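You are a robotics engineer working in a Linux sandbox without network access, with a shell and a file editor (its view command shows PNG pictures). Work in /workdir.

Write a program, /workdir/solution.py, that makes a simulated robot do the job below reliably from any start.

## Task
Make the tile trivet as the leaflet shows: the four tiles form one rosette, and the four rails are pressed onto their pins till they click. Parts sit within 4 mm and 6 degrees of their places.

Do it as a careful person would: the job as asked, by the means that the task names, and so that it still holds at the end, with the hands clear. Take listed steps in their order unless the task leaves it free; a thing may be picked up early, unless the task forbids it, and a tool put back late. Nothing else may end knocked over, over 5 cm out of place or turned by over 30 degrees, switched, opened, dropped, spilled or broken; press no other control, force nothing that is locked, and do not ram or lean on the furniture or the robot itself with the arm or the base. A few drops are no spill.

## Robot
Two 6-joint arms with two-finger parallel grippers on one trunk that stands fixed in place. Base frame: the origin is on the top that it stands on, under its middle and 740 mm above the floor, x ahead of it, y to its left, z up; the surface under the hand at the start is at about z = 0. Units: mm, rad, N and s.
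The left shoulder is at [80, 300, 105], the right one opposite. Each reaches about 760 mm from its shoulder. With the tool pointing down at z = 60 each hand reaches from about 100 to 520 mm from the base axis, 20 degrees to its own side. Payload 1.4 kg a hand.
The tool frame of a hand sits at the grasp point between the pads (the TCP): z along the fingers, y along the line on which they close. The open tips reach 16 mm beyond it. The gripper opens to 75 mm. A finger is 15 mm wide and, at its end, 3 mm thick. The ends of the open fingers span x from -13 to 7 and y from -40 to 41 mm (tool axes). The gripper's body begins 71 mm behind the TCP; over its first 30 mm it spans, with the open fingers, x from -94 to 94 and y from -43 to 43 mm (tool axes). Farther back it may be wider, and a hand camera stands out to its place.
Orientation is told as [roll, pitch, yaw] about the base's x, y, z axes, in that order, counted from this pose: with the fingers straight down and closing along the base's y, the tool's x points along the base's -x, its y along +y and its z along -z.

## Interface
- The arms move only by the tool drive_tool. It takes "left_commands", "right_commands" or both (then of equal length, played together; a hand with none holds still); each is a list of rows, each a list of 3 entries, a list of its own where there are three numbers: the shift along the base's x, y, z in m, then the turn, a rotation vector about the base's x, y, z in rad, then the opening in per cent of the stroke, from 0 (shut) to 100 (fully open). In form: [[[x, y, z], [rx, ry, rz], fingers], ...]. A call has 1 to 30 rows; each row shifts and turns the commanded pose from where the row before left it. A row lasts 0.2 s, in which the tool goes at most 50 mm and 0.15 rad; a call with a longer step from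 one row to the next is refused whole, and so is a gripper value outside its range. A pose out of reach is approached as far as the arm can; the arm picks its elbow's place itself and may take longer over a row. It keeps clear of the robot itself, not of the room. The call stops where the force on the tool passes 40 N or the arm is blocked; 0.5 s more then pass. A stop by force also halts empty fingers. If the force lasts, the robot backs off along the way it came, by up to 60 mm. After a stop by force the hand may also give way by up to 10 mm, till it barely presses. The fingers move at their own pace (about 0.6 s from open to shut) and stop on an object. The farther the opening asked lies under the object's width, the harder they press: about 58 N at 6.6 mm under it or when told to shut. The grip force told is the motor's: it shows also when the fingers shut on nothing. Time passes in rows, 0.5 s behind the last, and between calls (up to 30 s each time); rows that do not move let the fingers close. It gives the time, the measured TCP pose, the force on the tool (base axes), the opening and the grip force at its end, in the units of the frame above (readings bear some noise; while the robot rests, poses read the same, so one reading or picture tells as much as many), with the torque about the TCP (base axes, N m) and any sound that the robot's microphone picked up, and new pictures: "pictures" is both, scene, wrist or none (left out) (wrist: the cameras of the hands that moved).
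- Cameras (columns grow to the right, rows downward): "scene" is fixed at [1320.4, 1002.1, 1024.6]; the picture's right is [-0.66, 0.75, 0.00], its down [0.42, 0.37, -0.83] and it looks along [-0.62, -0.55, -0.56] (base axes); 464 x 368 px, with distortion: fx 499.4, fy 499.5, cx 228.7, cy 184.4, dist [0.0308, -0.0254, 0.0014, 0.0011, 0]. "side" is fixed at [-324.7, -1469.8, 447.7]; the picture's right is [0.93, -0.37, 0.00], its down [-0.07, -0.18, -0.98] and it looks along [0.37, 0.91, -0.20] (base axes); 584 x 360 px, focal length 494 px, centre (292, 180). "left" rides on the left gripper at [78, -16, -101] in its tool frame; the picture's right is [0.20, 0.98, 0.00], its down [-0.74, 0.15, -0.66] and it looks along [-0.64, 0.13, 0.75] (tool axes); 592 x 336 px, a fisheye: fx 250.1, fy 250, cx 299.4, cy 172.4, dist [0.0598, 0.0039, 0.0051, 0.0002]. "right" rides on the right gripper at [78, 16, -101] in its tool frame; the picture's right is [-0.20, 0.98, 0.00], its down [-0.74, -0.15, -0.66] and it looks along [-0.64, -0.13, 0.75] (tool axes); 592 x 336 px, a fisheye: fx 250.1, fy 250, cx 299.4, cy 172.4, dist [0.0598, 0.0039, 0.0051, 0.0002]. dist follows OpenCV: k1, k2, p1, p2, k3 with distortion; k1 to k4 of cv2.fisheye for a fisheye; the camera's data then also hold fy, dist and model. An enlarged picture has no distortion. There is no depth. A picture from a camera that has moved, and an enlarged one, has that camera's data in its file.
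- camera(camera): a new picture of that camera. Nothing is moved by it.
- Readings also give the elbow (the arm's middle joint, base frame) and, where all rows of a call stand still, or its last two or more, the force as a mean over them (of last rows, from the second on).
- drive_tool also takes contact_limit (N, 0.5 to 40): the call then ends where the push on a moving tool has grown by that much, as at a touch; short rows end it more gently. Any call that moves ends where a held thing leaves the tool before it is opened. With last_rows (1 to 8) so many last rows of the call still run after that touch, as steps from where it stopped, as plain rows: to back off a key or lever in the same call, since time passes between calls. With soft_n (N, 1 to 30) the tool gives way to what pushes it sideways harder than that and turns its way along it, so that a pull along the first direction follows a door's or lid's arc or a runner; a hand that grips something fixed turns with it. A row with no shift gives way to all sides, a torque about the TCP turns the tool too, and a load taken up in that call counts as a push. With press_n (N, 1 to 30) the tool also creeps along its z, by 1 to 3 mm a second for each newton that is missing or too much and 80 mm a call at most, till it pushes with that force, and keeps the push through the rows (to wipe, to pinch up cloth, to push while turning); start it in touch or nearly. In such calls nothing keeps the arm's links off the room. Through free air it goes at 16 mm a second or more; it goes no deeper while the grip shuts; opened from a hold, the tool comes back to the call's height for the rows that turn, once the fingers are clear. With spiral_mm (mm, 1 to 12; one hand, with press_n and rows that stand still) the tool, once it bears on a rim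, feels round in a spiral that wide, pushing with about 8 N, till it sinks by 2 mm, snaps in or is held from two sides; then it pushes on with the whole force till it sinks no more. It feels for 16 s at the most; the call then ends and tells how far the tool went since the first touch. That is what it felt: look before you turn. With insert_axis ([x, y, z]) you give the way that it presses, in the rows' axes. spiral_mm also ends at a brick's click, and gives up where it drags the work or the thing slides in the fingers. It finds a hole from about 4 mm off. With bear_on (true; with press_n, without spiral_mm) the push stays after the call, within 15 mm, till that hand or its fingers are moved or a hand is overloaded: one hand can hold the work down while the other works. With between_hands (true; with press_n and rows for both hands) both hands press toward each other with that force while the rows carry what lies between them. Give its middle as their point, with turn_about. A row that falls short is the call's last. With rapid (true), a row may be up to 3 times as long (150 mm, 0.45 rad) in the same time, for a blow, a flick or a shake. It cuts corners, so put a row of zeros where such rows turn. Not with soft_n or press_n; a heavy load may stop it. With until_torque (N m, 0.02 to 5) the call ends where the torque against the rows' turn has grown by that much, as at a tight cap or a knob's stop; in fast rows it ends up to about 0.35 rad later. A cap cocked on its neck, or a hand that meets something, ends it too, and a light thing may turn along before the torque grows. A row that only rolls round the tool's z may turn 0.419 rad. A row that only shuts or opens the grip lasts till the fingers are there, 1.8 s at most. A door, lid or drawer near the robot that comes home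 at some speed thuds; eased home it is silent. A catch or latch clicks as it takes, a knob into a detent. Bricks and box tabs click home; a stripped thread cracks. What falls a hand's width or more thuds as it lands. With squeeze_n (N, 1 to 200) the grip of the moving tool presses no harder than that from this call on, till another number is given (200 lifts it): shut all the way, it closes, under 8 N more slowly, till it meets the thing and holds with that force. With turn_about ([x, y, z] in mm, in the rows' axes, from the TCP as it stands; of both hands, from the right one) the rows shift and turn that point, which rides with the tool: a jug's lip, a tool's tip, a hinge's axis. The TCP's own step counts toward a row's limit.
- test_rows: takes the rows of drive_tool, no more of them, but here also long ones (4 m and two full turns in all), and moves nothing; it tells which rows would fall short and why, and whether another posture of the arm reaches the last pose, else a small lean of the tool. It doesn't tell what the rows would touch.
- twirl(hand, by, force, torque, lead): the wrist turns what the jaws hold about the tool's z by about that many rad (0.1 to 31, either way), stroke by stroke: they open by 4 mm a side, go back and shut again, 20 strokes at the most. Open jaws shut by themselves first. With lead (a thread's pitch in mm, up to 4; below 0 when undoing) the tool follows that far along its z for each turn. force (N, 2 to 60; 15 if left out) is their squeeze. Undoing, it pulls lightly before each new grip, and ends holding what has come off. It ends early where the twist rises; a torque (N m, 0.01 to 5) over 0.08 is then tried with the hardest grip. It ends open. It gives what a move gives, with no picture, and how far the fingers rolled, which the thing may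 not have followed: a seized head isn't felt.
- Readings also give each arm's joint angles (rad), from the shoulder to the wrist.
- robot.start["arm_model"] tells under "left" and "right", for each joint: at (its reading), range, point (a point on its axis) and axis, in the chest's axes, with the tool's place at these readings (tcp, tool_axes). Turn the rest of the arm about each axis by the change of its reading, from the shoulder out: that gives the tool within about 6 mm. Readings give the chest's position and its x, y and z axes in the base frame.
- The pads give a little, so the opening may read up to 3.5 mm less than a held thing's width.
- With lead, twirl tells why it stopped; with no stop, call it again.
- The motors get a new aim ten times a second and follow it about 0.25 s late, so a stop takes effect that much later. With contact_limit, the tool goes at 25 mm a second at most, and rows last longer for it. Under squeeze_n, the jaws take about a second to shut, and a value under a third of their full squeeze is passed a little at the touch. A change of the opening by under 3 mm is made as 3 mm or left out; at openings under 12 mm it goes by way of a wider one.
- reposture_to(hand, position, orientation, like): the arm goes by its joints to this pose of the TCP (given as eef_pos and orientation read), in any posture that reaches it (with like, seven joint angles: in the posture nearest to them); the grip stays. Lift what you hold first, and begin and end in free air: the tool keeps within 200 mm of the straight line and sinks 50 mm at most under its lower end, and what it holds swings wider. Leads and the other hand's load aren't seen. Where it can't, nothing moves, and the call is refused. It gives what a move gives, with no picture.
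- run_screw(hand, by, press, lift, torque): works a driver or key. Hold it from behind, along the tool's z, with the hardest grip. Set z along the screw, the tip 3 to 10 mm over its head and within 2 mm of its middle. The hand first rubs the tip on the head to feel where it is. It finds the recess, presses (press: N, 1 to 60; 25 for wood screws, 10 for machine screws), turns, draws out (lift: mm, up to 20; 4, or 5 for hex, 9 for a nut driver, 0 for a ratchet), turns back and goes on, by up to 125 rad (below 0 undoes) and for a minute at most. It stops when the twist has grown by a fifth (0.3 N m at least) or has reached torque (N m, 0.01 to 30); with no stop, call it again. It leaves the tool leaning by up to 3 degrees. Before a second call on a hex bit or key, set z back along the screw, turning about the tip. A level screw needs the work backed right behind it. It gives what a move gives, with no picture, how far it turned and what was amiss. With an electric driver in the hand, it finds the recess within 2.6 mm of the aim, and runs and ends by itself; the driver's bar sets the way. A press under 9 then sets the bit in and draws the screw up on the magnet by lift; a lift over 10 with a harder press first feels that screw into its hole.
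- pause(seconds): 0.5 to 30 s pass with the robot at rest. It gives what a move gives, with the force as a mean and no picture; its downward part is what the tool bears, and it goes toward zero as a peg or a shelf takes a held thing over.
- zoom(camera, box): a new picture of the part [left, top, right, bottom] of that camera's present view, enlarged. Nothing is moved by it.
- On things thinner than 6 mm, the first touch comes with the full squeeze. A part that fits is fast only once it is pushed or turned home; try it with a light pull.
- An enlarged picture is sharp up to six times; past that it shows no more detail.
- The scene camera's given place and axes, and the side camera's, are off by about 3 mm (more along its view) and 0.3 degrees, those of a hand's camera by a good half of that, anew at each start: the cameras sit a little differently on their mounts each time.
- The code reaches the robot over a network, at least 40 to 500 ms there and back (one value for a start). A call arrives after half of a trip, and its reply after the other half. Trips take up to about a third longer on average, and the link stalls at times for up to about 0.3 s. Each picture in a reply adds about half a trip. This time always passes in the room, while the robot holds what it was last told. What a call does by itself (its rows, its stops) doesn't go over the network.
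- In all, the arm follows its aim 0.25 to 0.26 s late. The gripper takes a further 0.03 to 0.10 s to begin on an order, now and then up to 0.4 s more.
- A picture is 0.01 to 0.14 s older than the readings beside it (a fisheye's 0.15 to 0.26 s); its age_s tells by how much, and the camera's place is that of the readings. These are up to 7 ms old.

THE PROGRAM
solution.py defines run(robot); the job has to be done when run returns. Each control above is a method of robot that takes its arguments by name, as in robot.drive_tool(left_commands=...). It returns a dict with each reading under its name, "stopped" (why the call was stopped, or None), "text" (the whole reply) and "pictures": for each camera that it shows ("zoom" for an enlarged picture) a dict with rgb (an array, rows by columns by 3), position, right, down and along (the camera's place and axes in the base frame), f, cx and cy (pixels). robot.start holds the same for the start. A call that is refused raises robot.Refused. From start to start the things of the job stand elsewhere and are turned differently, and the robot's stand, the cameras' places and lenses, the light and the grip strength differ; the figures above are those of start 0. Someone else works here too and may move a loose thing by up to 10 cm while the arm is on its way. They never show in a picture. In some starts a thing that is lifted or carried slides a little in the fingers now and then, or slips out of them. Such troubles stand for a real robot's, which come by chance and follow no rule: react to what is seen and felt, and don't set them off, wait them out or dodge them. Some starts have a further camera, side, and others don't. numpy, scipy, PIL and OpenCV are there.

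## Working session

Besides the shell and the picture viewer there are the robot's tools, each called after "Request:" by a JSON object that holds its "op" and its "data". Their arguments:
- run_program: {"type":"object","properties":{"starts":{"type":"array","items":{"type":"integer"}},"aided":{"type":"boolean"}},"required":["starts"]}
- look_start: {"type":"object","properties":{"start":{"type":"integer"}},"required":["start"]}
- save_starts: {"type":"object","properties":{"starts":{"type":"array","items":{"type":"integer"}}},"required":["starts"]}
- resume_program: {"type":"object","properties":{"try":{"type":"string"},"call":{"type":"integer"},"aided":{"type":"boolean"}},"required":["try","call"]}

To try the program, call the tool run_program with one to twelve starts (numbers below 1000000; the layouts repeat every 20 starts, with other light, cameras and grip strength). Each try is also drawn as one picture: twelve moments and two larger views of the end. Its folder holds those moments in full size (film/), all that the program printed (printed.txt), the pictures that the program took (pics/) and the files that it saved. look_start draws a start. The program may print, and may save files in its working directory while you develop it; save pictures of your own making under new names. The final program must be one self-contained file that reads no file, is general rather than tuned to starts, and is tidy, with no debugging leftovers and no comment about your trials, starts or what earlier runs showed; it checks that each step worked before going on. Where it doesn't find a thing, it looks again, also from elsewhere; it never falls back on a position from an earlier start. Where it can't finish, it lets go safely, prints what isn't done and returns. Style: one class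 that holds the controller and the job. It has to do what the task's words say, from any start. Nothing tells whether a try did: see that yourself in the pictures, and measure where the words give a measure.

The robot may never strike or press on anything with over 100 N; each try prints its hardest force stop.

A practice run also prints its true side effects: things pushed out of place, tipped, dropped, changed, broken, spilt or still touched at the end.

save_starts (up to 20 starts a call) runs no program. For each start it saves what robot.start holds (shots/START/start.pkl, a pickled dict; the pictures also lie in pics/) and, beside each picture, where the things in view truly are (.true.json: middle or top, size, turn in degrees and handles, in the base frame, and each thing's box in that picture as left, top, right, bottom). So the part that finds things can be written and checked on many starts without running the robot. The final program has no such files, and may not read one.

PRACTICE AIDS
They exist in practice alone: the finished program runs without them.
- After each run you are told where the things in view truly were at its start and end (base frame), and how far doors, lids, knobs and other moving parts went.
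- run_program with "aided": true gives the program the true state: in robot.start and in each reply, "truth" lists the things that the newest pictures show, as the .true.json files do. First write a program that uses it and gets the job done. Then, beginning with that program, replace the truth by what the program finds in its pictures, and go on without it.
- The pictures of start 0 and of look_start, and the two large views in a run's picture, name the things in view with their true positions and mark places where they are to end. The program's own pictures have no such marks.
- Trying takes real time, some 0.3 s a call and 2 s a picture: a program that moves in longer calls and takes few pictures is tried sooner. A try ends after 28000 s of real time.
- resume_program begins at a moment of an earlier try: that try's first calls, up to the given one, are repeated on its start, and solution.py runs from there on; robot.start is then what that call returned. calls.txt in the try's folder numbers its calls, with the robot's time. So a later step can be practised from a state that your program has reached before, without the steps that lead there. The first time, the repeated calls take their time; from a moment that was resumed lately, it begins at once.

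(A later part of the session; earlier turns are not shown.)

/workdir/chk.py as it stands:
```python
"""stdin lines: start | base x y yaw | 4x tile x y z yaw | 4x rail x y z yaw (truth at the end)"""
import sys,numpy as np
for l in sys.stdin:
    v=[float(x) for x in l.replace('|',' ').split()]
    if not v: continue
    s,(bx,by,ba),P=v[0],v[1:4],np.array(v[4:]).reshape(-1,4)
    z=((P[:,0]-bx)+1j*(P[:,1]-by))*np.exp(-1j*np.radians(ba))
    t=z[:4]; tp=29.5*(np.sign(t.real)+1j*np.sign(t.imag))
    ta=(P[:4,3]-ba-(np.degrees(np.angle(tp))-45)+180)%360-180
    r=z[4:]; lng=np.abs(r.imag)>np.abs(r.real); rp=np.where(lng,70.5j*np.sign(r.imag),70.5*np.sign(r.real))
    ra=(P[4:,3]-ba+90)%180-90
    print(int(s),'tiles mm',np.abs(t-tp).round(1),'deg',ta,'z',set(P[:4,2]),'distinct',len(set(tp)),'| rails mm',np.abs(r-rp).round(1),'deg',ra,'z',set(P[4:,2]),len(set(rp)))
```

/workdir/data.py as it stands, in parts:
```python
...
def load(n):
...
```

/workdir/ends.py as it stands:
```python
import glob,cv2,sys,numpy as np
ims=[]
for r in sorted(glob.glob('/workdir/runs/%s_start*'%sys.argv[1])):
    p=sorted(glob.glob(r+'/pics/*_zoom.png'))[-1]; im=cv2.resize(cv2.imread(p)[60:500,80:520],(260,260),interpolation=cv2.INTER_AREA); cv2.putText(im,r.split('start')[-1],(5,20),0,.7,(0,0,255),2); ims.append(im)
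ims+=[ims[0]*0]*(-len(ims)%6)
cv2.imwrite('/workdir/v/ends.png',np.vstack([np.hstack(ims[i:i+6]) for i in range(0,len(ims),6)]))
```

Request:
{"op": "run_program", "data": {"starts": [1000,1001,1002,1003,1004,1005,1006,1007,1009,1011]}}

```text
start 1000: the program ran to its end; ended at 549 s after 346 calls; force stops 0; side effects: none; picture: runs/028_start1000/film.png
truly, at the start (base frame, mm): trivet base middle [385.0, 93.0, 11.0], turned -94.0 degrees; patterned tile middle [233.0, 377.0, 11.0], turned 121.0 degrees; patterned tile middle [239.0, 259.0, 14.0], turned 131.0 degrees; patterned tile middle [417.0, 437.0, 13.0], turned -57.0 degrees; patterned tile middle [405.0, 297.0, 15.0], turned -3.0 degrees; long rail middle [399.0, -169.0, 17.0], turned -81.0 degrees; short rail middle [230.0, -113.0, 17.0], turned 115.0 degrees; long rail middle [355.0, -254.0, 17.0], turned -89.0 degrees; short rail middle [225.0, -263.0, 17.0], turned 145.0 degrees; tile board middle [355.0, 334.0, 5.0], turned -97.0 degrees; rail board middle [315.0, -182.0, 5.0], turned -81.0 degrees; jar carrier middle [575.0, -263.0, 16.0], turned -90.0 degrees; trivet leaflet middle [587.0, 71.0, 133.0], turned -90.0 degrees; stave board middle [215.0, 367.0, -252.0], turned -90.0 degrees; hoop board middle [215.0, -213.0, -260.0], turned -90.0 degrees
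truly, at the end (base frame, mm): trivet base middle [385.0, 93.0, 11.0], turned -94.0 degrees; patterned tile middle [413.0, 62.0, 16.0], turned -94.0 degrees; patterned tile middle [417.0, 121.0, 16.0], turned -4.0 degrees; patterned tile middle [358.0, 125.0, 16.0], turned 86.0 degrees; patterned tile middle [355.0, 66.0, 16.0], turned 176.0 degrees; long rail middle [455.0, 88.0, 18.0], turned -94.0 degrees; short rail middle [389.0, 163.0, 18.0], turned 86.0 degrees; long rail middle [314.0, 97.0, 18.0], turned -94.0 degrees; short rail middle [380.0, 22.0, 18.0], turned 87.0 degrees; tile board middle [355.0, 334.0, 5.0], turned -97.0 degrees; rail board middle [315.0, -182.0, 5.0], turned -81.0 degrees; jar carrier middle [575.0, -263.0, 16.0], turned -90.0 degrees; stave board middle [215.0, 367.0, -252.0], turned -90.0 degrees
Setback: the long rail isn't where it was
The trivet is assembled.

start 1001: the program ran to its end; ended at 517 s after 294 calls; force stops 0; side effects: none; picture: runs/028_start1001/film.png
truly, at the start (base frame, mm): trivet base middle [296.0, 56.0, 11.0], turned -164.0 degrees; patterned tile middle [274.0, 390.0, 15.0], turned -124.0 degrees; patterned tile middle [239.0, 296.0, 15.0], turned -155.0 degrees; patterned tile middle [463.0, 416.0, 15.0], turned 18.0 degrees; patterned tile middle [407.0, 256.0, 15.0], turned -49.0 degrees; long rail middle [439.0, -137.0, 17.0], turned 94.0 degrees; short rail middle [297.0, -191.0, 17.0], turned 4.0 degrees; long rail middle [348.0, -218.0, 17.0], turned -81.0 degrees; short rail middle [219.0, -257.0, 17.0], turned 126.0 degrees; tile board middle [350.0, 355.0, 5.0], turned -106.0 degrees; rail board middle [326.0, -189.0, 5.0], turned -86.0 degrees; jar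 carrier middle [575.0, -263.0, 16.0], turned -90.0 degrees; trivet leaflet middle [590.0, 78.0, 133.0], turned -90.0 degrees
truly, at the end (base frame, mm): trivet base middle [296.0, 56.0, 11.0], turned -164.0 degrees; patterned tile middle [333.0, 35.0, 16.0], turned -74.0 degrees; patterned tile middle [278.0, 19.0, 16.0], turned -164.0 degrees; patterned tile middle [262.0, 75.0, 16.0], turned 106.0 degrees; patterned tile middle [317.0, 91.0, 16.0], turned 16.0 degrees; long rail middle [276.0, 124.0, 18.0], turned 16.0 degrees; short rail middle [228.0, 36.0, 18.0], turned 16.0 degrees; long rail middle [315.0, -12.0, 18.0], turned -164.0 degrees; short rail middle [363.0, 75.0, 18.0], turned 16.0 degrees; tile board middle [350.0, 355.0, 5.0], turned -106.0 degrees; rail board middle [326.0, -189.0, 5.0], turned -86.0 degrees; jar carrier middle [575.0, -263.0, 16.0], turned -90.0 degrees
The trivet is assembled.

start 1002: the program ran to its end; ended at 387 s after 286 calls; force stops 0; side effects: none; picture: runs/028_start1002/film.png
truly, at the start (base frame, mm): trivet base middle [275.0, 133.0, 11.0], turned -52.0 degrees; patterned tile middle [265.0, 482.0, 15.0], turned -156.0 degrees; patterned tile middle [222.0, 314.0, 11.0], turned -29.0 degrees; patterned tile middle [363.0, 436.0, 15.0], turned 6.0 degrees; patterned tile middle [418.0, 347.0, 15.0], turned 53.0 degrees; long rail middle [415.0, -123.0, 17.0], turned -89.0 degrees; short rail middle [264.0, -94.0, 17.0], turned -157.0 degrees; long rail middle [358.0, -124.0, 17.0], turned -89.0 degrees; short rail middle [154.0, -164.0, 12.0], turned 100.0 degrees; tile board middle [345.0, 383.0, 5.0], turned -87.0 degrees; rail board middle [330.0, -124.0, 5.0], turned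 -89.0 degrees; jar carrier middle [575.0, -213.0, 16.0], turned -90.0 degrees; trivet leaflet middle [577.0, 138.0, 133.0], turned -90.0 degrees
truly, at the end (base frame, mm): trivet base middle [275.0, 133.0, 11.0], turned -52.0 degrees; patterned tile middle [234.0, 139.0, 16.0], turned 129.0 degrees; patterned tile middle [271.0, 94.0, 16.0], turned -141.0 degrees; patterned tile middle [280.0, 176.0, 16.0], turned 39.0 degrees; patterned tile middle [316.0, 130.0, 16.0], turned -51.0 degrees; long rail middle [220.0, 89.0, 18.0], turned -52.0 degrees; short rail middle [319.0, 78.0, 18.0], turned 129.0 degrees; long rail middle [330.0, 177.0, 18.0], turned -51.0 degrees; short rail middle [231.0, 188.0, 18.0], turned 129.0 degrees; tile board middle [345.0, 383.0, 5.0], turned -87.0 degrees; rail board middle [330.0, -124.0, 5.0], turned -89.0 degrees
The trivet is assembled.

start 1003: the program ran to its end; ended at 418 s after 309 calls; force stops 0; side effects: none; picture: runs/028_start1003/film.png
truly, at the start (base frame, mm): trivet base middle [333.0, -14.0, 11.0], turned 70.0 degrees; patterned tile middle [468.0, 265.0, 5.0], turned 78.0 degrees; patterned tile middle [206.0, 213.0, 10.0], turned 178.0 degrees; patterned tile middle [342.0, 328.0, 15.0], turned 56.0 degrees; patterned tile middle [444.0, 179.0, 12.0], turned 170.0 degrees; long rail middle [417.0, -278.0, 17.0], turned -93.0 degrees; short rail middle [303.0, -271.0, 17.0], turned -3.0 degrees; long rail middle [360.0, -274.0, 17.0], turned -93.0 degrees; short rail middle [208.0, -351.0, 17.0], turned 128.0 degrees; rail board middle [332.0, -273.0, 5.0], turned -93.0 degrees; tile board middle [332.0, 239.0, 5.0], turned -91.0 degrees; jar carrier middle [575.0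, -363.0, 16.0], turned -90.0 degrees; trivet leaflet middle [595.0, -23.0, 133.0], turned -90.0 degrees
truly, at the end (base frame, mm): trivet base middle [333.0, -14.0, 11.0], turned 70.0 degrees; patterned tile middle [372.0, 4.0, 16.0], turned -21.0 degrees; patterned tile middle [297.0, -32.0, 16.0], turned 160.0 degrees; patterned tile middle [352.0, -51.0, 16.0], turned -110.0 degrees; patterned tile middle [317.0, 24.0, 16.0], turned 70.0 degrees; long rail middle [267.0, 10.0, 18.0], turned -110.0 degrees; short rail middle [357.0, 52.0, 18.0], turned 70.0 degrees; long rail middle [399.0, -39.0, 18.0], turned -110.0 degrees; short rail middle [308.0, -81.0, 18.0], turned 69.0 degrees; rail board middle [332.0, -273.0, 5.0], turned -93.0 degrees; tile board middle [332.0, 239.0, 5.0], turned -91.0 degrees; jar carrier middle [575.0, -363.0, 16.0], turned -90.0 degrees
The trivet is assembled.

start 1004: the program ran to its end; ended at 557 s after 352 calls; force stops 0; side effects: none; picture: runs/028_start1004/film.png
truly, at the start (base frame, mm): trivet base middle [303.0, 123.0, 11.0], turned 170.0 degrees; patterned tile middle [319.0, 404.0, 15.0], turned -167.0 degrees; patterned tile middle [197.0, 394.0, 5.0], turned -35.0 degrees; patterned tile middle [400.0, 478.0, 15.0], turned -153.0 degrees; patterned tile middle [293.0, 291.0, 15.0], turned -140.0 degrees; long rail middle [420.0, -123.0, 17.0], turned -90.0 degrees; short rail middle [306.0, -123.0, 17.0], turned 0.0 degrees; long rail middle [363.0, -123.0, 17.0], turned -90.0 degrees; short rail middle [195.0, -137.0, 15.0], turned -80.0 degrees; tile board middle [358.0, 378.0, 5.0], turned -85.0 degrees; rail board middle [335.0, -123.0, 5.0], turned -90.0 degrees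; jar carrier middle [575.0, -213.0, 16.0], turned -90.0 degrees; trivet leaflet middle [598.0, 144.0, 133.0], turned -91.0 degrees
truly, at the end (base frame, mm): trivet base middle [303.0, 123.0, 11.0], turned 170.0 degrees; patterned tile middle [328.0, 88.0, 16.0], turned -100.0 degrees; patterned tile middle [337.0, 146.0, 16.0], turned -9.0 degrees; patterned tile middle [280.0, 155.0, 16.0], turned 80.0 degrees; patterned tile middle [270.0, 98.0, 16.0], turned 170.0 degrees; long rail middle [291.0, 54.0, 18.0], turned 170.0 degrees; short rail middle [233.0, 135.0, 18.0], turned -10.0 degrees; long rail middle [315.0, 193.0, 18.0], turned -10.0 degrees; short rail middle [372.0, 111.0, 18.0], turned -9.0 degrees; tile board middle [358.0, 378.0, 5.0], turned -85.0 degrees; rail board middle [335.0, -123.0, 5.0], turned -90.0 degrees; jar carrier middle [575.0, -213.0, 16.0], turned -90.0 degrees
Setback: the short rail isn't where it was
The trivet is assembled.

start 1005: the program ran to its end; ended at 409 s after 313 calls; force stops 0; side effects: none; picture: runs/028_start1005/film.png
truly, at the start (base frame, mm): trivet base middle [307.0, 123.0, 11.0], turned -150.0 degrees; patterned tile middle [441.0, 375.0, 14.0], turned 66.0 degrees; patterned tile middle [296.0, 314.0, 15.0], turned 89.0 degrees; patterned tile middle [397.0, 487.0, 13.0], turned 10.0 degrees; patterned tile middle [373.0, 285.0, 15.0], turned 180.0 degrees; long rail middle [381.0, -177.0, 17.0], turned 87.0 degrees; short rail middle [253.0, -97.0, 17.0], turned -3.0 degrees; long rail middle [311.0, -181.0, 17.0], turned -92.0 degrees; short rail middle [156.0, -135.0, 14.0], turned -112.0 degrees; tile board middle [335.0, 377.0, 5.0], turned -90.0 degrees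; rail board middle [308.0, -144.0, 5.0], turned -91.0 degrees; jar carrier middle [575.0, -213.0, 16.0], turned -90.0 degrees; trivet leaflet middle [595.0, 127.0, 133.0], turned -90.0 degrees
truly, at the end (base frame, mm): trivet base middle [307.0, 123.0, 11.0], turned -150.0 degrees; patterned tile middle [298.0, 83.0, 16.0], turned -150.0 degrees; patterned tile middle [319.0, 162.0, 16.0], turned 30.0 degrees; patterned tile middle [268.0, 133.0, 16.0], turned 120.0 degrees; patterned tile middle [348.0, 112.0, 16.0], turned -60.0 degrees; long rail middle [271.0, 184.0, 18.0], turned 30.0 degrees; short rail middle [246.0, 88.0, 18.0], turned 30.0 degrees; long rail middle [342.0, 62.0, 18.0], turned -150.0 degrees; short rail middle [368.0, 159.0, 18.0], turned -150.0 degrees; tile board middle [335.0, 377.0, 5.0], turned -90.0 degrees; rail board middle [308.0, -144.0, 5.0], turned -91.0 degrees
The trivet is assembled.

start 1006: the program ran to its end; ended at 530 s after 336 calls; force stops 0; side effects: none; picture: runs/028_start1006/film.png
truly, at the start (base frame, mm): trivet base middle [269.0, -46.0, 11.0], turned 70.0 degrees; patterned tile middle [207.0, 284.0, 10.0], turned 154.0 degrees; patterned tile middle [204.0, 173.0, 11.0], turned -125.0 degrees; patterned tile middle [464.0, 223.0, 11.0], turned 5.0 degrees; patterned tile middle [321.0, 154.0, 15.0], turned -82.0 degrees; long rail middle [423.0, -351.0, 17.0], turned 88.0 degrees; short rail middle [299.0, -229.0, 17.0], turned -10.0 degrees; long rail middle [209.0, -285.0, 17.0], turned -88.0 degrees; short rail middle [284.0, -421.0, 17.0], turned -155.0 degrees; rail board middle [335.0, -323.0, 5.0], turned -90.0 degrees; tile board middle [335.0, 189.0,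 5.0], turned -94.0 degrees; jar carrier middle [575.0, -413.0, 16.0], turned -90.0 degrees; trivet leaflet middle [585.0, -89.0, 133.0], turned -88.0 degrees
truly, at the end (base frame, mm): trivet base middle [269.0, -46.0, 11.0], turned 70.0 degrees; patterned tile middle [308.0, -28.0, 16.0], turned -20.0 degrees; patterned tile middle [253.0, -8.0, 16.0], turned 70.0 degrees; patterned tile middle [288.0, -83.0, 16.0], turned -111.0 degrees; patterned tile middle [233.0, -63.0, 16.0], turned 160.0 degrees; long rail middle [203.0, -22.0, 18.0], turned 70.0 degrees; short rail middle [293.0, 20.0, 18.0], turned 70.0 degrees; long rail middle [335.0, -70.0, 18.0], turned -110.0 degrees; short rail middle [245.0, -112.0, 18.0], turned -110.0 degrees; rail board middle [335.0, -323.0, 5.0], turned -90.0 degrees; tile board middle [335.0, 189.0, 5.0], turned -94.0 degrees; jar carrier middle [575.0, -413.0, 16.0], turned -90.0 degrees
Setback: the long rail isn't between the fingers as it should be
The trivet is assembled.

start 1007: the program ran to its end; ended at 426 s after 303 calls; force stops 0; side effects: none; picture: runs/028_start1007/film.png
truly, at the start (base frame, mm): trivet base middle [294.0, 144.0, 11.0], turned 96.0 degrees; patterned tile middle [255.0, 477.0, 15.0], turned -68.0 degrees; patterned tile middle [199.0, 374.0, 10.0], turned 146.0 degrees; patterned tile middle [446.0, 449.0, 12.0], turned -127.0 degrees; patterned tile middle [321.0, 335.0, 15.0], turned -165.0 degrees; long rail middle [400.0, -49.0, 17.0], turned -58.0 degrees; short rail middle [264.0, -51.0, 17.0], turned -13.0 degrees; long rail middle [364.0, -221.0, 17.0], turned 93.0 degrees; short rail middle [163.0, -118.0, 7.0], turned 2.0 degrees; tile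 board middle [335.0, 392.0, 5.0], turned -85.0 degrees; rail board middle [335.0, -123.0, 5.0], turned -90.0 degrees; jar carrier middle [575.0, -213.0, 16.0], turned -90.0 degrees; trivet leaflet middle [597.0, 140.0, 133.0], turned -90.0 degrees; stave board middle [215.0, 417.0, -252.0], turned -90.0 degrees; hoop board middle [215.0, -163.0, -260.0], turned -90.0 degrees
truly, at the end (base frame, mm): trivet base middle [294.0, 144.0, 11.0], turned 96.0 degrees; patterned tile middle [327.0, 119.0, 16.0], turned -85.0 degrees; patterned tile middle [321.0, 177.0, 16.0], turned 6.0 degrees; patterned tile middle [264.0, 171.0, 16.0], turned 96.0 degrees; patterned tile middle [269.0, 112.0, 16.0], turned -175.0 degrees; long rail middle [364.0, 151.0, 18.0], turned -85.0 degrees; short rail middle [301.0, 74.0, 18.0], turned 95.0 degrees; long rail middle [224.0, 137.0, 18.0], turned 96.0 degrees; short rail middle [287.0, 214.0, 18.0], turned 96.0 degrees; tile board middle [335.0, 392.0, 5.0], turned -85.0 degrees; rail board middle [335.0, -123.0, 5.0], turned -90.0 degrees; stave board middle [215.0, 417.0, -252.0], turned -90.0 degrees; jar carrier middle [575.0, -213.0, 16.0], turned -90.0 degrees
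The trivet is assembled.

start 1009: the program ran to its end; ended at 627 s after 358 calls; force stops 0; side effects: none; picture: runs/028_start1009/film.png
truly, at the start (base frame, mm): trivet base middle [245.0, -8.0, 11.0], turned -90.0 degrees; patterned tile middle [213.0, 363.0, 12.0], turned -172.0 degrees; patterned tile middle [243.0, 235.0, 15.0], turned -61.0 degrees; patterned tile middle [330.0, 314.0, 15.0], turned -93.0 degrees; patterned tile middle [474.0, 313.0, 5.0], turned 88.0 degrees; long rail middle [420.0, -223.0, 17.0], turned -90.0 degrees; short rail middle [317.0, -170.0, 17.0], turned 168.0 degrees; long rail middle [375.0, -191.0, 17.0], turned -85.0 degrees; short rail middle [189.0, -252.0, 11.0], turned 115.0 degrees; tile board middle [331.0, 264.0, 5.0], turned -88.0 degrees; rail board middle [335.0, -223.0, 5.0], turned -90.0 degrees; jar carrier middle [575.0, -313.0, 16.0], turned -90.0 degrees; trivet leaflet middle [594.0, 35.0, 133.0], turned -88.0 degrees; pressure plate middle [325.0, -351.0, -244.0], turned -90.0 degrees; stave board middle [215.0, 317.0, -252.0], turned -90.0 degrees; hoop board middle [215.0, -263.0, -260.0], turned -90.0 degrees
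truly, at the end (base frame, mm): trivet base middle [245.0, -8.0, 11.0], turned -90.0 degrees; patterned tile middle [276.0, 23.0, 16.0], turned 0.0 degrees; patterned tile middle [218.0, -37.0, 16.0], turned 180.0 degrees; patterned tile middle [218.0, 22.0, 16.0], turned 90.0 degrees; patterned tile middle [276.0, -36.0, 16.0], turned -90.0 degrees; long rail middle [175.0, -8.0, 18.0], turned -90.0 degrees; short rail middle [245.0, 63.0, 18.0], turned 90.0 degrees; long rail middle [316.0, -8.0, 18.0], turned -90.0 degrees; short rail middle [245.0, -78.0, 18.0], turned -90.0 degrees; tile board middle [331.0, 264.0, 5.0], turned -88.0 degrees; rail board middle [335.0, -223.0, 5.0], turned -90.0 degrees; jar carrier middle [575.0, -313.0, 16.0], turned -90.0 degrees; pressure plate middle [325.0, -351.0, -244.0], turned -90.0 degrees; stave board middle [215.0, 317.0, -252.0], turned -90.0 degrees
Setback: the long rail isn't where it was
The trivet is assembled.

start 1011: the program ran to its end; ended at 571 s after 366 calls; force stops 0; side effects: none; picture: runs/028_start1011/film.png
truly, at the start (base frame, mm): trivet base middle [336.0, 33.0, 11.0], turned -72.0 degrees; patterned tile middle [461.0, 304.0, 11.0], turned 1.0 degrees; patterned tile middle [238.0, 260.0, 15.0], turned 0.0 degrees; patterned tile middle [233.0, 346.0, 14.0], turned -38.0 degrees; patterned tile middle [422.0, 213.0, 15.0], turned -90.0 degrees; long rail middle [374.0, -280.0, 17.0], turned -71.0 degrees; short rail middle [482.0, -144.0, 11.0], turned 4.0 degrees; long rail middle [252.0, -126.0, 17.0], turned 176.0 degrees; short rail middle [249.0, -223.0, 17.0], turned 0.0 degrees; tile board middle [334.0, 259.0, 5.0], turned -92.0 degrees; rail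 board middle [335.0, -223.0, 5.0], turned -90.0 degrees; jar carrier middle [575.0, -313.0, 16.0], turned -90.0 degrees; trivet leaflet middle [595.0, 27.0, 133.0], turned -90.0 degrees; stave board middle [215.0, 317.0, -252.0], turned -90.0 degrees; hoop board middle [215.0, -263.0, -260.0], turned -90.0 degrees
truly, at the end (base frame, mm): trivet base middle [336.0, 33.0, 11.0], turned -72.0 degrees; patterned tile middle [374.0, 16.0, 16.0], turned -72.0 degrees; patterned tile middle [356.0, 72.0, 16.0], turned 18.0 degrees; patterned tile middle [319.0, -1.0, 16.0], turned -162.0 degrees; patterned tile middle [301.0, 54.0, 16.0], turned 108.0 degrees; long rail middle [403.0, 55.0, 18.0], turned -72.0 degrees; short rail middle [315.0, 100.0, 18.0], turned 108.0 degrees; long rail middle [269.0, 12.0, 18.0], turned -72.0 degrees; short rail middle [358.0, -34.0, 18.0], turned 107.0 degrees; tile board middle [334.0, 259.0, 5.0], turned -92.0 degrees; rail board middle [335.0, -223.0, 5.0], turned -90.0 degrees; jar carrier middle [575.0, -313.0, 16.0], turned -90.0 degrees; stave board middle [215.0, 317.0, -252.0], turned -90.0 degrees
Setback: the tile isn't between the fingers as it should be
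The trivet is assembled.
```

```bash
cd /workdir; python3 chk.py <<'EOF' | sed 's/np.float64//g'
1000 385 93 -94 413 62 16 -94 417 121 16 -4 358 125 16 86 355 66 16 176 455 88 18 -94 389 163 18 86 314 97 18 -94 380 22 18 87
1001 296 56 -164 333 35 16 -74 278 19 16 -164 262 75 16 106 317 91 16 16 276 124 18 16 228 36 18 16 315 -12 18 -164 363 75 18 16
1002 275 133 -52 234 139 16 129 271 94 16 -141 280 176 16 39 316 130 16 -51 220 89 18 -52 319 78 18 129 330 177 18 -51 231 188 18 129
1003 333 -14 70 372 4 16 -21 297 -32 16 160 352 -51 16 -110 317 24 16 70 267 10 18 -110 357 52 18 70 399 -39 18 -110 308 -81 18 69
1004 303 123 170 328 88 16 -100 337 146 16 -9 280 155 16 80 270 98 16 170 291 54 18 170 233 135 18 -10 315 193 18 -10 372 111 18 -9
1005 307 123 -150 298 83 16 -150 319 162 16 30 268 133 16 120 348 112 16 -60 271 184 18 30 246 88 18 30 342 62 18 -150 368 159 18 -150
1006 269 -46 70 308 -28 16 -20 253 -8 16 70 288 -83 16 -111 233 -63 16 160 203 -22 18 70 293 20 18 70 335 -70 18 -110 245 -112 18 -110
1007 294 144 96 327 119 16 -85 321 177 16 6 264 171 16 96 269 112 16 -175 364 151 18 -85 301 74 18 95 224 137 18 96 287 214 18 96
1009 245 -8 -90 276 23 16 0 218 -37 16 180 218 22 16 90 276 -36 16 -90 175 -8 18 -90 245 63 18 90 316 -8 18 -90 245 -78 18 -90
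1011 336 33 -72 374 16 16 -72 356 72 16 18 319 -1 16 -162 301 54 16 108 403 55 18 -72 315 100 18 108 269 12 18 -72 358 -34 18 107
EOF
python3 ends.py 028
```

```text
1000 tiles mm [0.8 0.8 0.6 1.5] deg [0. 0. 0. 0.] z {(16.0)} distinct 4 | rails mm [0.3 1.  1.1 0.7] deg [0. 0. 0. 1.] z {(18.0)} 4
1001 tiles mm [0.9 2.3 2.8 1.7] deg [0. 0. 0. 0.] z {(16.0)} distinct 4 | rails mm [0.6 0.6 0.5 0.9] deg [0. 0. 0. 0.] z {(18.0)} 4
1002 tiles mm [1.  2.6 1.6 2.1] deg [1. 1. 1. 1.] z {(16.0)} distinct 4 | rails mm [0.8 0.8 0.8 0.8] deg [0. 1. 1. 1.] z {(18.0)} 4
1003 tiles mm [1.2 1.8 1.6 1.6] deg [-1.  0.  0.  0.] z {(16.0)} distinct 4 | rails mm [0.3 0.3 0.9 1.2] deg [ 0.  0.  0. -1.] z {(18.0)} 4
1004 tiles mm [1.4 0.9 2.4 1.6] deg [0. 1. 0. 0.] z {(16.0)} distinct 4 | rails mm [0.5 0.6 0.6 0.5] deg [0. 0. 0. 1.] z {(18.0)} 4
1005 tiles mm [1.8 1.8 1.5 0.7] deg [0. 0. 0. 0.] z {(16.0)} distinct 4 | rails mm [0.8 0.3 0.3 0.8] deg [0. 0. 0. 0.] z {(18.0)} 4
1006 tiles mm [1.2 1.6 1.6 1.9] deg [ 0.  0. -1.  0.] z {(16.0)} distinct 4 | rails mm [0.3 0.3 0.3 0.3] deg [0. 0. 0. 0.] z {(18.0)} 4
1007 tiles mm [1.4 0.9 2.5 1.3] deg [-1.  0.  0. -1.] z {(16.0)} distinct 4 | rails mm [0.4 0.4 0.4 0.4] deg [-1. -1.  0.  0.] z {(18.0)} 4
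1009 tiles mm [2.1 2.5 2.5 2.1] deg [0. 0. 0. 0.] z {(16.0)} distinct 4 | rails mm [0.5 0.5 0.5 0.5] deg [0. 0. 0. 0.] z {(18.0)} 4
1011 tiles mm [2.1 2.1 3.7 3. ] deg [0. 0. 0. 0.] z {(16.0)} distinct 4 | rails mm [0.2 0.8 0.8 0.2] deg [ 0.  0.  0. -1.] z {(18.0)} 4
```

View /workdir/v/ends.png

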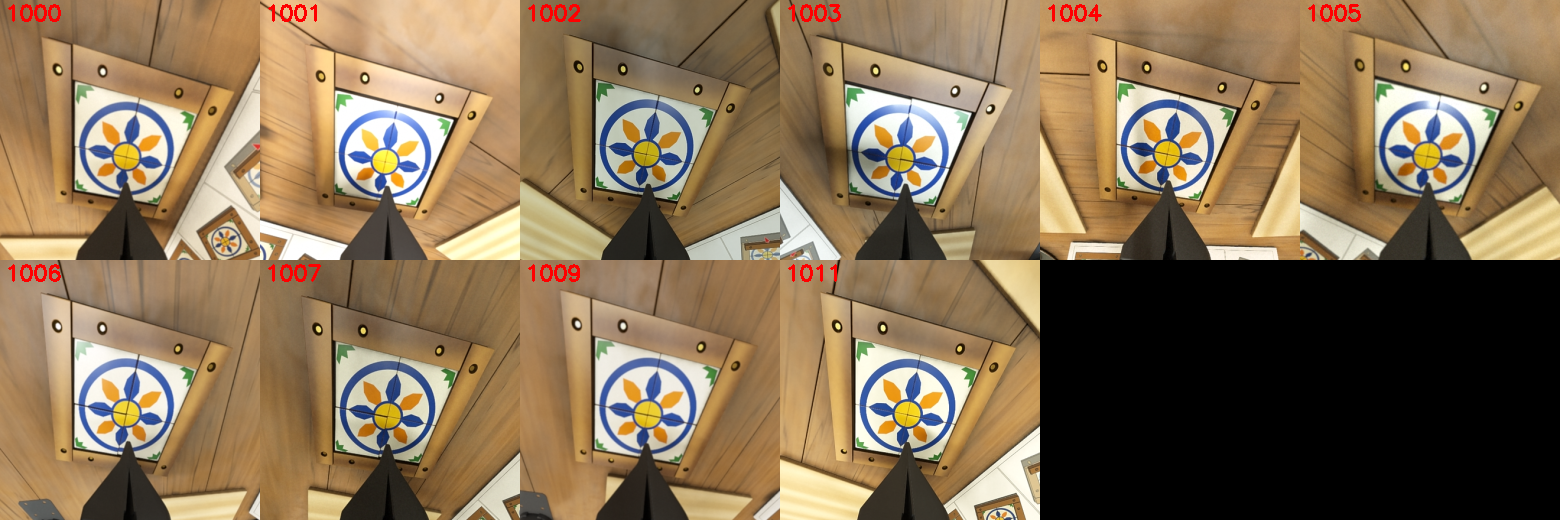

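```bash
cd /workdir; python3 - <<'EOF'
import json,glob
print(str(json.load(open(sorted(glob.glob('shots/0/pics/*scene*.true.json'))[0])))[:500])
EOF
ls pics v | head -80 | tr '\n' ' '; ls runs | head -12 | tr '\n' ' '; ls runs/00[123]*/pics | head -40 | tr '\n' ' '
```

```text
{'time_s': 0.0, 'things': [{'name': 'trivet base', 'centre': [385.0, 93.0, 11.0], 'size': [165.0, 165.0, 22.0], 'yaw': -94.0, 'tilt': 0, 'foot_top_z': [0.0, 22.0], 'box': [186, 201, 244, 242]}, {'name': 'patterned tile', 'centre': [233.0, 377.0, 11.0], 'size': [58.0, 58.0, 10.0], 'yaw': 121.0, 'tilt': 9, 'foot_top_z': [0.0, 22.0], 'box': [298, 228, 317, 244]}, {'name': 'patterned tile', 'centre': [239.0, 259.0, 14.0], 'size': [58.0, 58.0, 10.0], 'yaw': 131.0, 'tilt': 13, 'foot_top_z': [0.0, 28.0
pics:  v: a.jpg a.png end024.png ends.png leaf.png left0.jpg left1.jpg m.jpg m1.jpg m2.jpg parts.png prep20.pkl prep21.pkl prep22.pkl prep23.pkl prep24.pkl prep25.pkl prep26.pkl prep27.pkl prep28.pkl prep29.pkl prep30.pkl prep31.pkl prep32.pkl prep33.pkl prep34.pkl prep35.pkl prep36.pkl prep37.pkl prep38.pkl prep39.pkl right0.jpg right1.jpg s1.txt s2.txt scene0.jpg scene1.jpg things20.pkl things21.pkl things22.pkl things23.pkl things24.pkl things25.pkl things26.pkl things27.pkl things28.pkl things29.pkl things30.pkl things31.pkl things32.pkl things33.pkl things34.pkl things35.pkl things36.pkl things37.pkl things38.pkl things39.pkl 002_start8 003_start8 004_start2 005_start9 006_start17 007_start20 008_start20 009_start21 009_start22 009_start23 009_start24 010_start25 runs/002_start8/pics: 000_left.json 000_left.png 000_right.json 000_right.png 000_scene.json 000_scene.png 000_side.json 000_side.png 001_zoom.json 001_zoom.png 002_zoom.json 002_zoom.png 003_zoom.json 003_zoom.png 004_zoom.json 004_zoom.png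 005_zoom.json 005_zoom.png 006_zoom.json 006_zoom.png 007_zoom.json 007_zoom.png 008_zoom.json 008_zoom.png  runs/003_start8/pics: 000_left.json 000_left.png 000_right.json 000_right.png 000_scene.json 000_scene.png 000_side.json 000_side.png 
```

```bash
cd /workdir && python3 - <<'EOF'
import cv2,glob,numpy as np
a=cv2.imread(sorted(glob.glob('runs/024_start50/pics/*_zoom.png'))[-1])[425:550,0:125]
b=cv2.imread(sorted(glob.glob('runs/024_start48/pics/*_zoom.png'))[-1])[440:565,380:505]
cv2.imwrite('v/a.png',np.hstack([cv2.resize(x,(500,500),interpolation=cv2.INTER_CUBIC) for x in (a,b)]))
print(cv2.imread('v/leaf.png').shape)
EOF
```

```text
(1290, 1600, 3)
```

View /workdir/v/a.png

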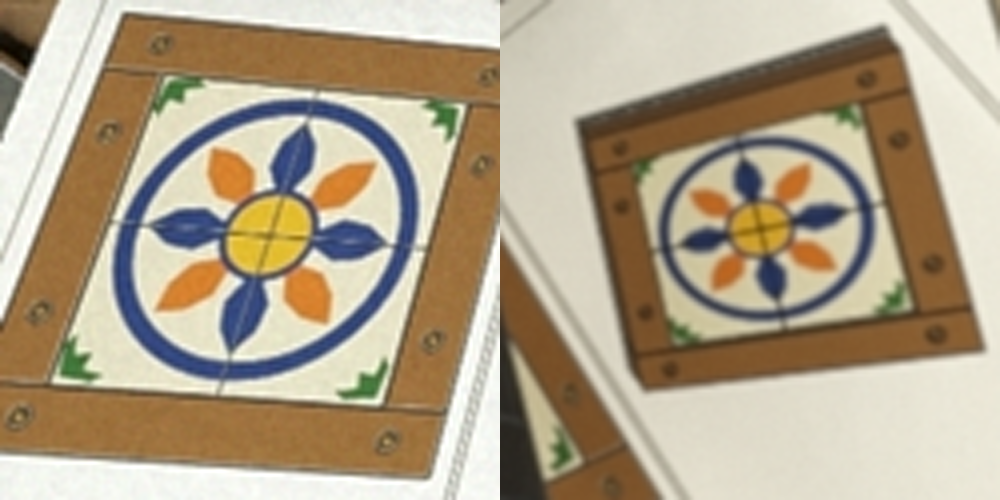

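```bash
cd /workdir && python3 - <<'EOF'
import cv2,glob,numpy as np
im=cv2.imread(sorted(glob.glob('runs/024_start50/pics/*_zoom.png'))[-1]).astype(np.float32)
P=(np.array([(162,44),(490,77),(387,441),(17,416),(108,132),(38,311),(482,163),(433,340)])+.5)/4-.5+[0,425]
Q=np.array([(-64,-70.5),(64,-70.5),(64,70.5),(-64,70.5),(-70.5,-34),(-70.5,34),(70.5,-34),(70.5,34)])
H=cv2.findHomography(Q,P)[0]; print('resid px',np.abs(cv2.perspectiveTransform(Q[None],H)[0]-P).max().round(2))
def prof(d,o,s):
    p=cv2.perspectiveTransform((np.array(o)+np.outer(s,d))[None],H)[0].astype(np.float32)
    return cv2.remap(im,p[None,:,0],p[None,:,1],cv2.INTER_CUBIC)[0]
s=np.arange(43,59,.1); R=[]
for a in np.radians([20,30,45,60,70]):
  for q in (0,np.pi/2):
    d=np.array([np.cos(a+q),np.sin(a+q)]); r=[]
    for sg in (1,-1):
        v=prof(sg*d,(0,0),s)[:,2]; w=np.maximum(np.percentile(v,80)*.85-v,0)*(s<57); r.append(w@s/w.sum())
    R.append((np.mean(r)-(46.2+53.05)/2)/(np.cos(a)+np.sin(a))+28.65)
print('tile middle from ring',np.round(R,1),np.mean(R).round(2))
EOF
```

```text
resid px 0.37
tile middle from ring [29.2 29.2 29.2 29.1 29.3 29.  29.3 29.  29.3 29. ] 29.17
```

```bash
cd /workdir; cmp solution.py trivet.py && echo same
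```

```text
same
```

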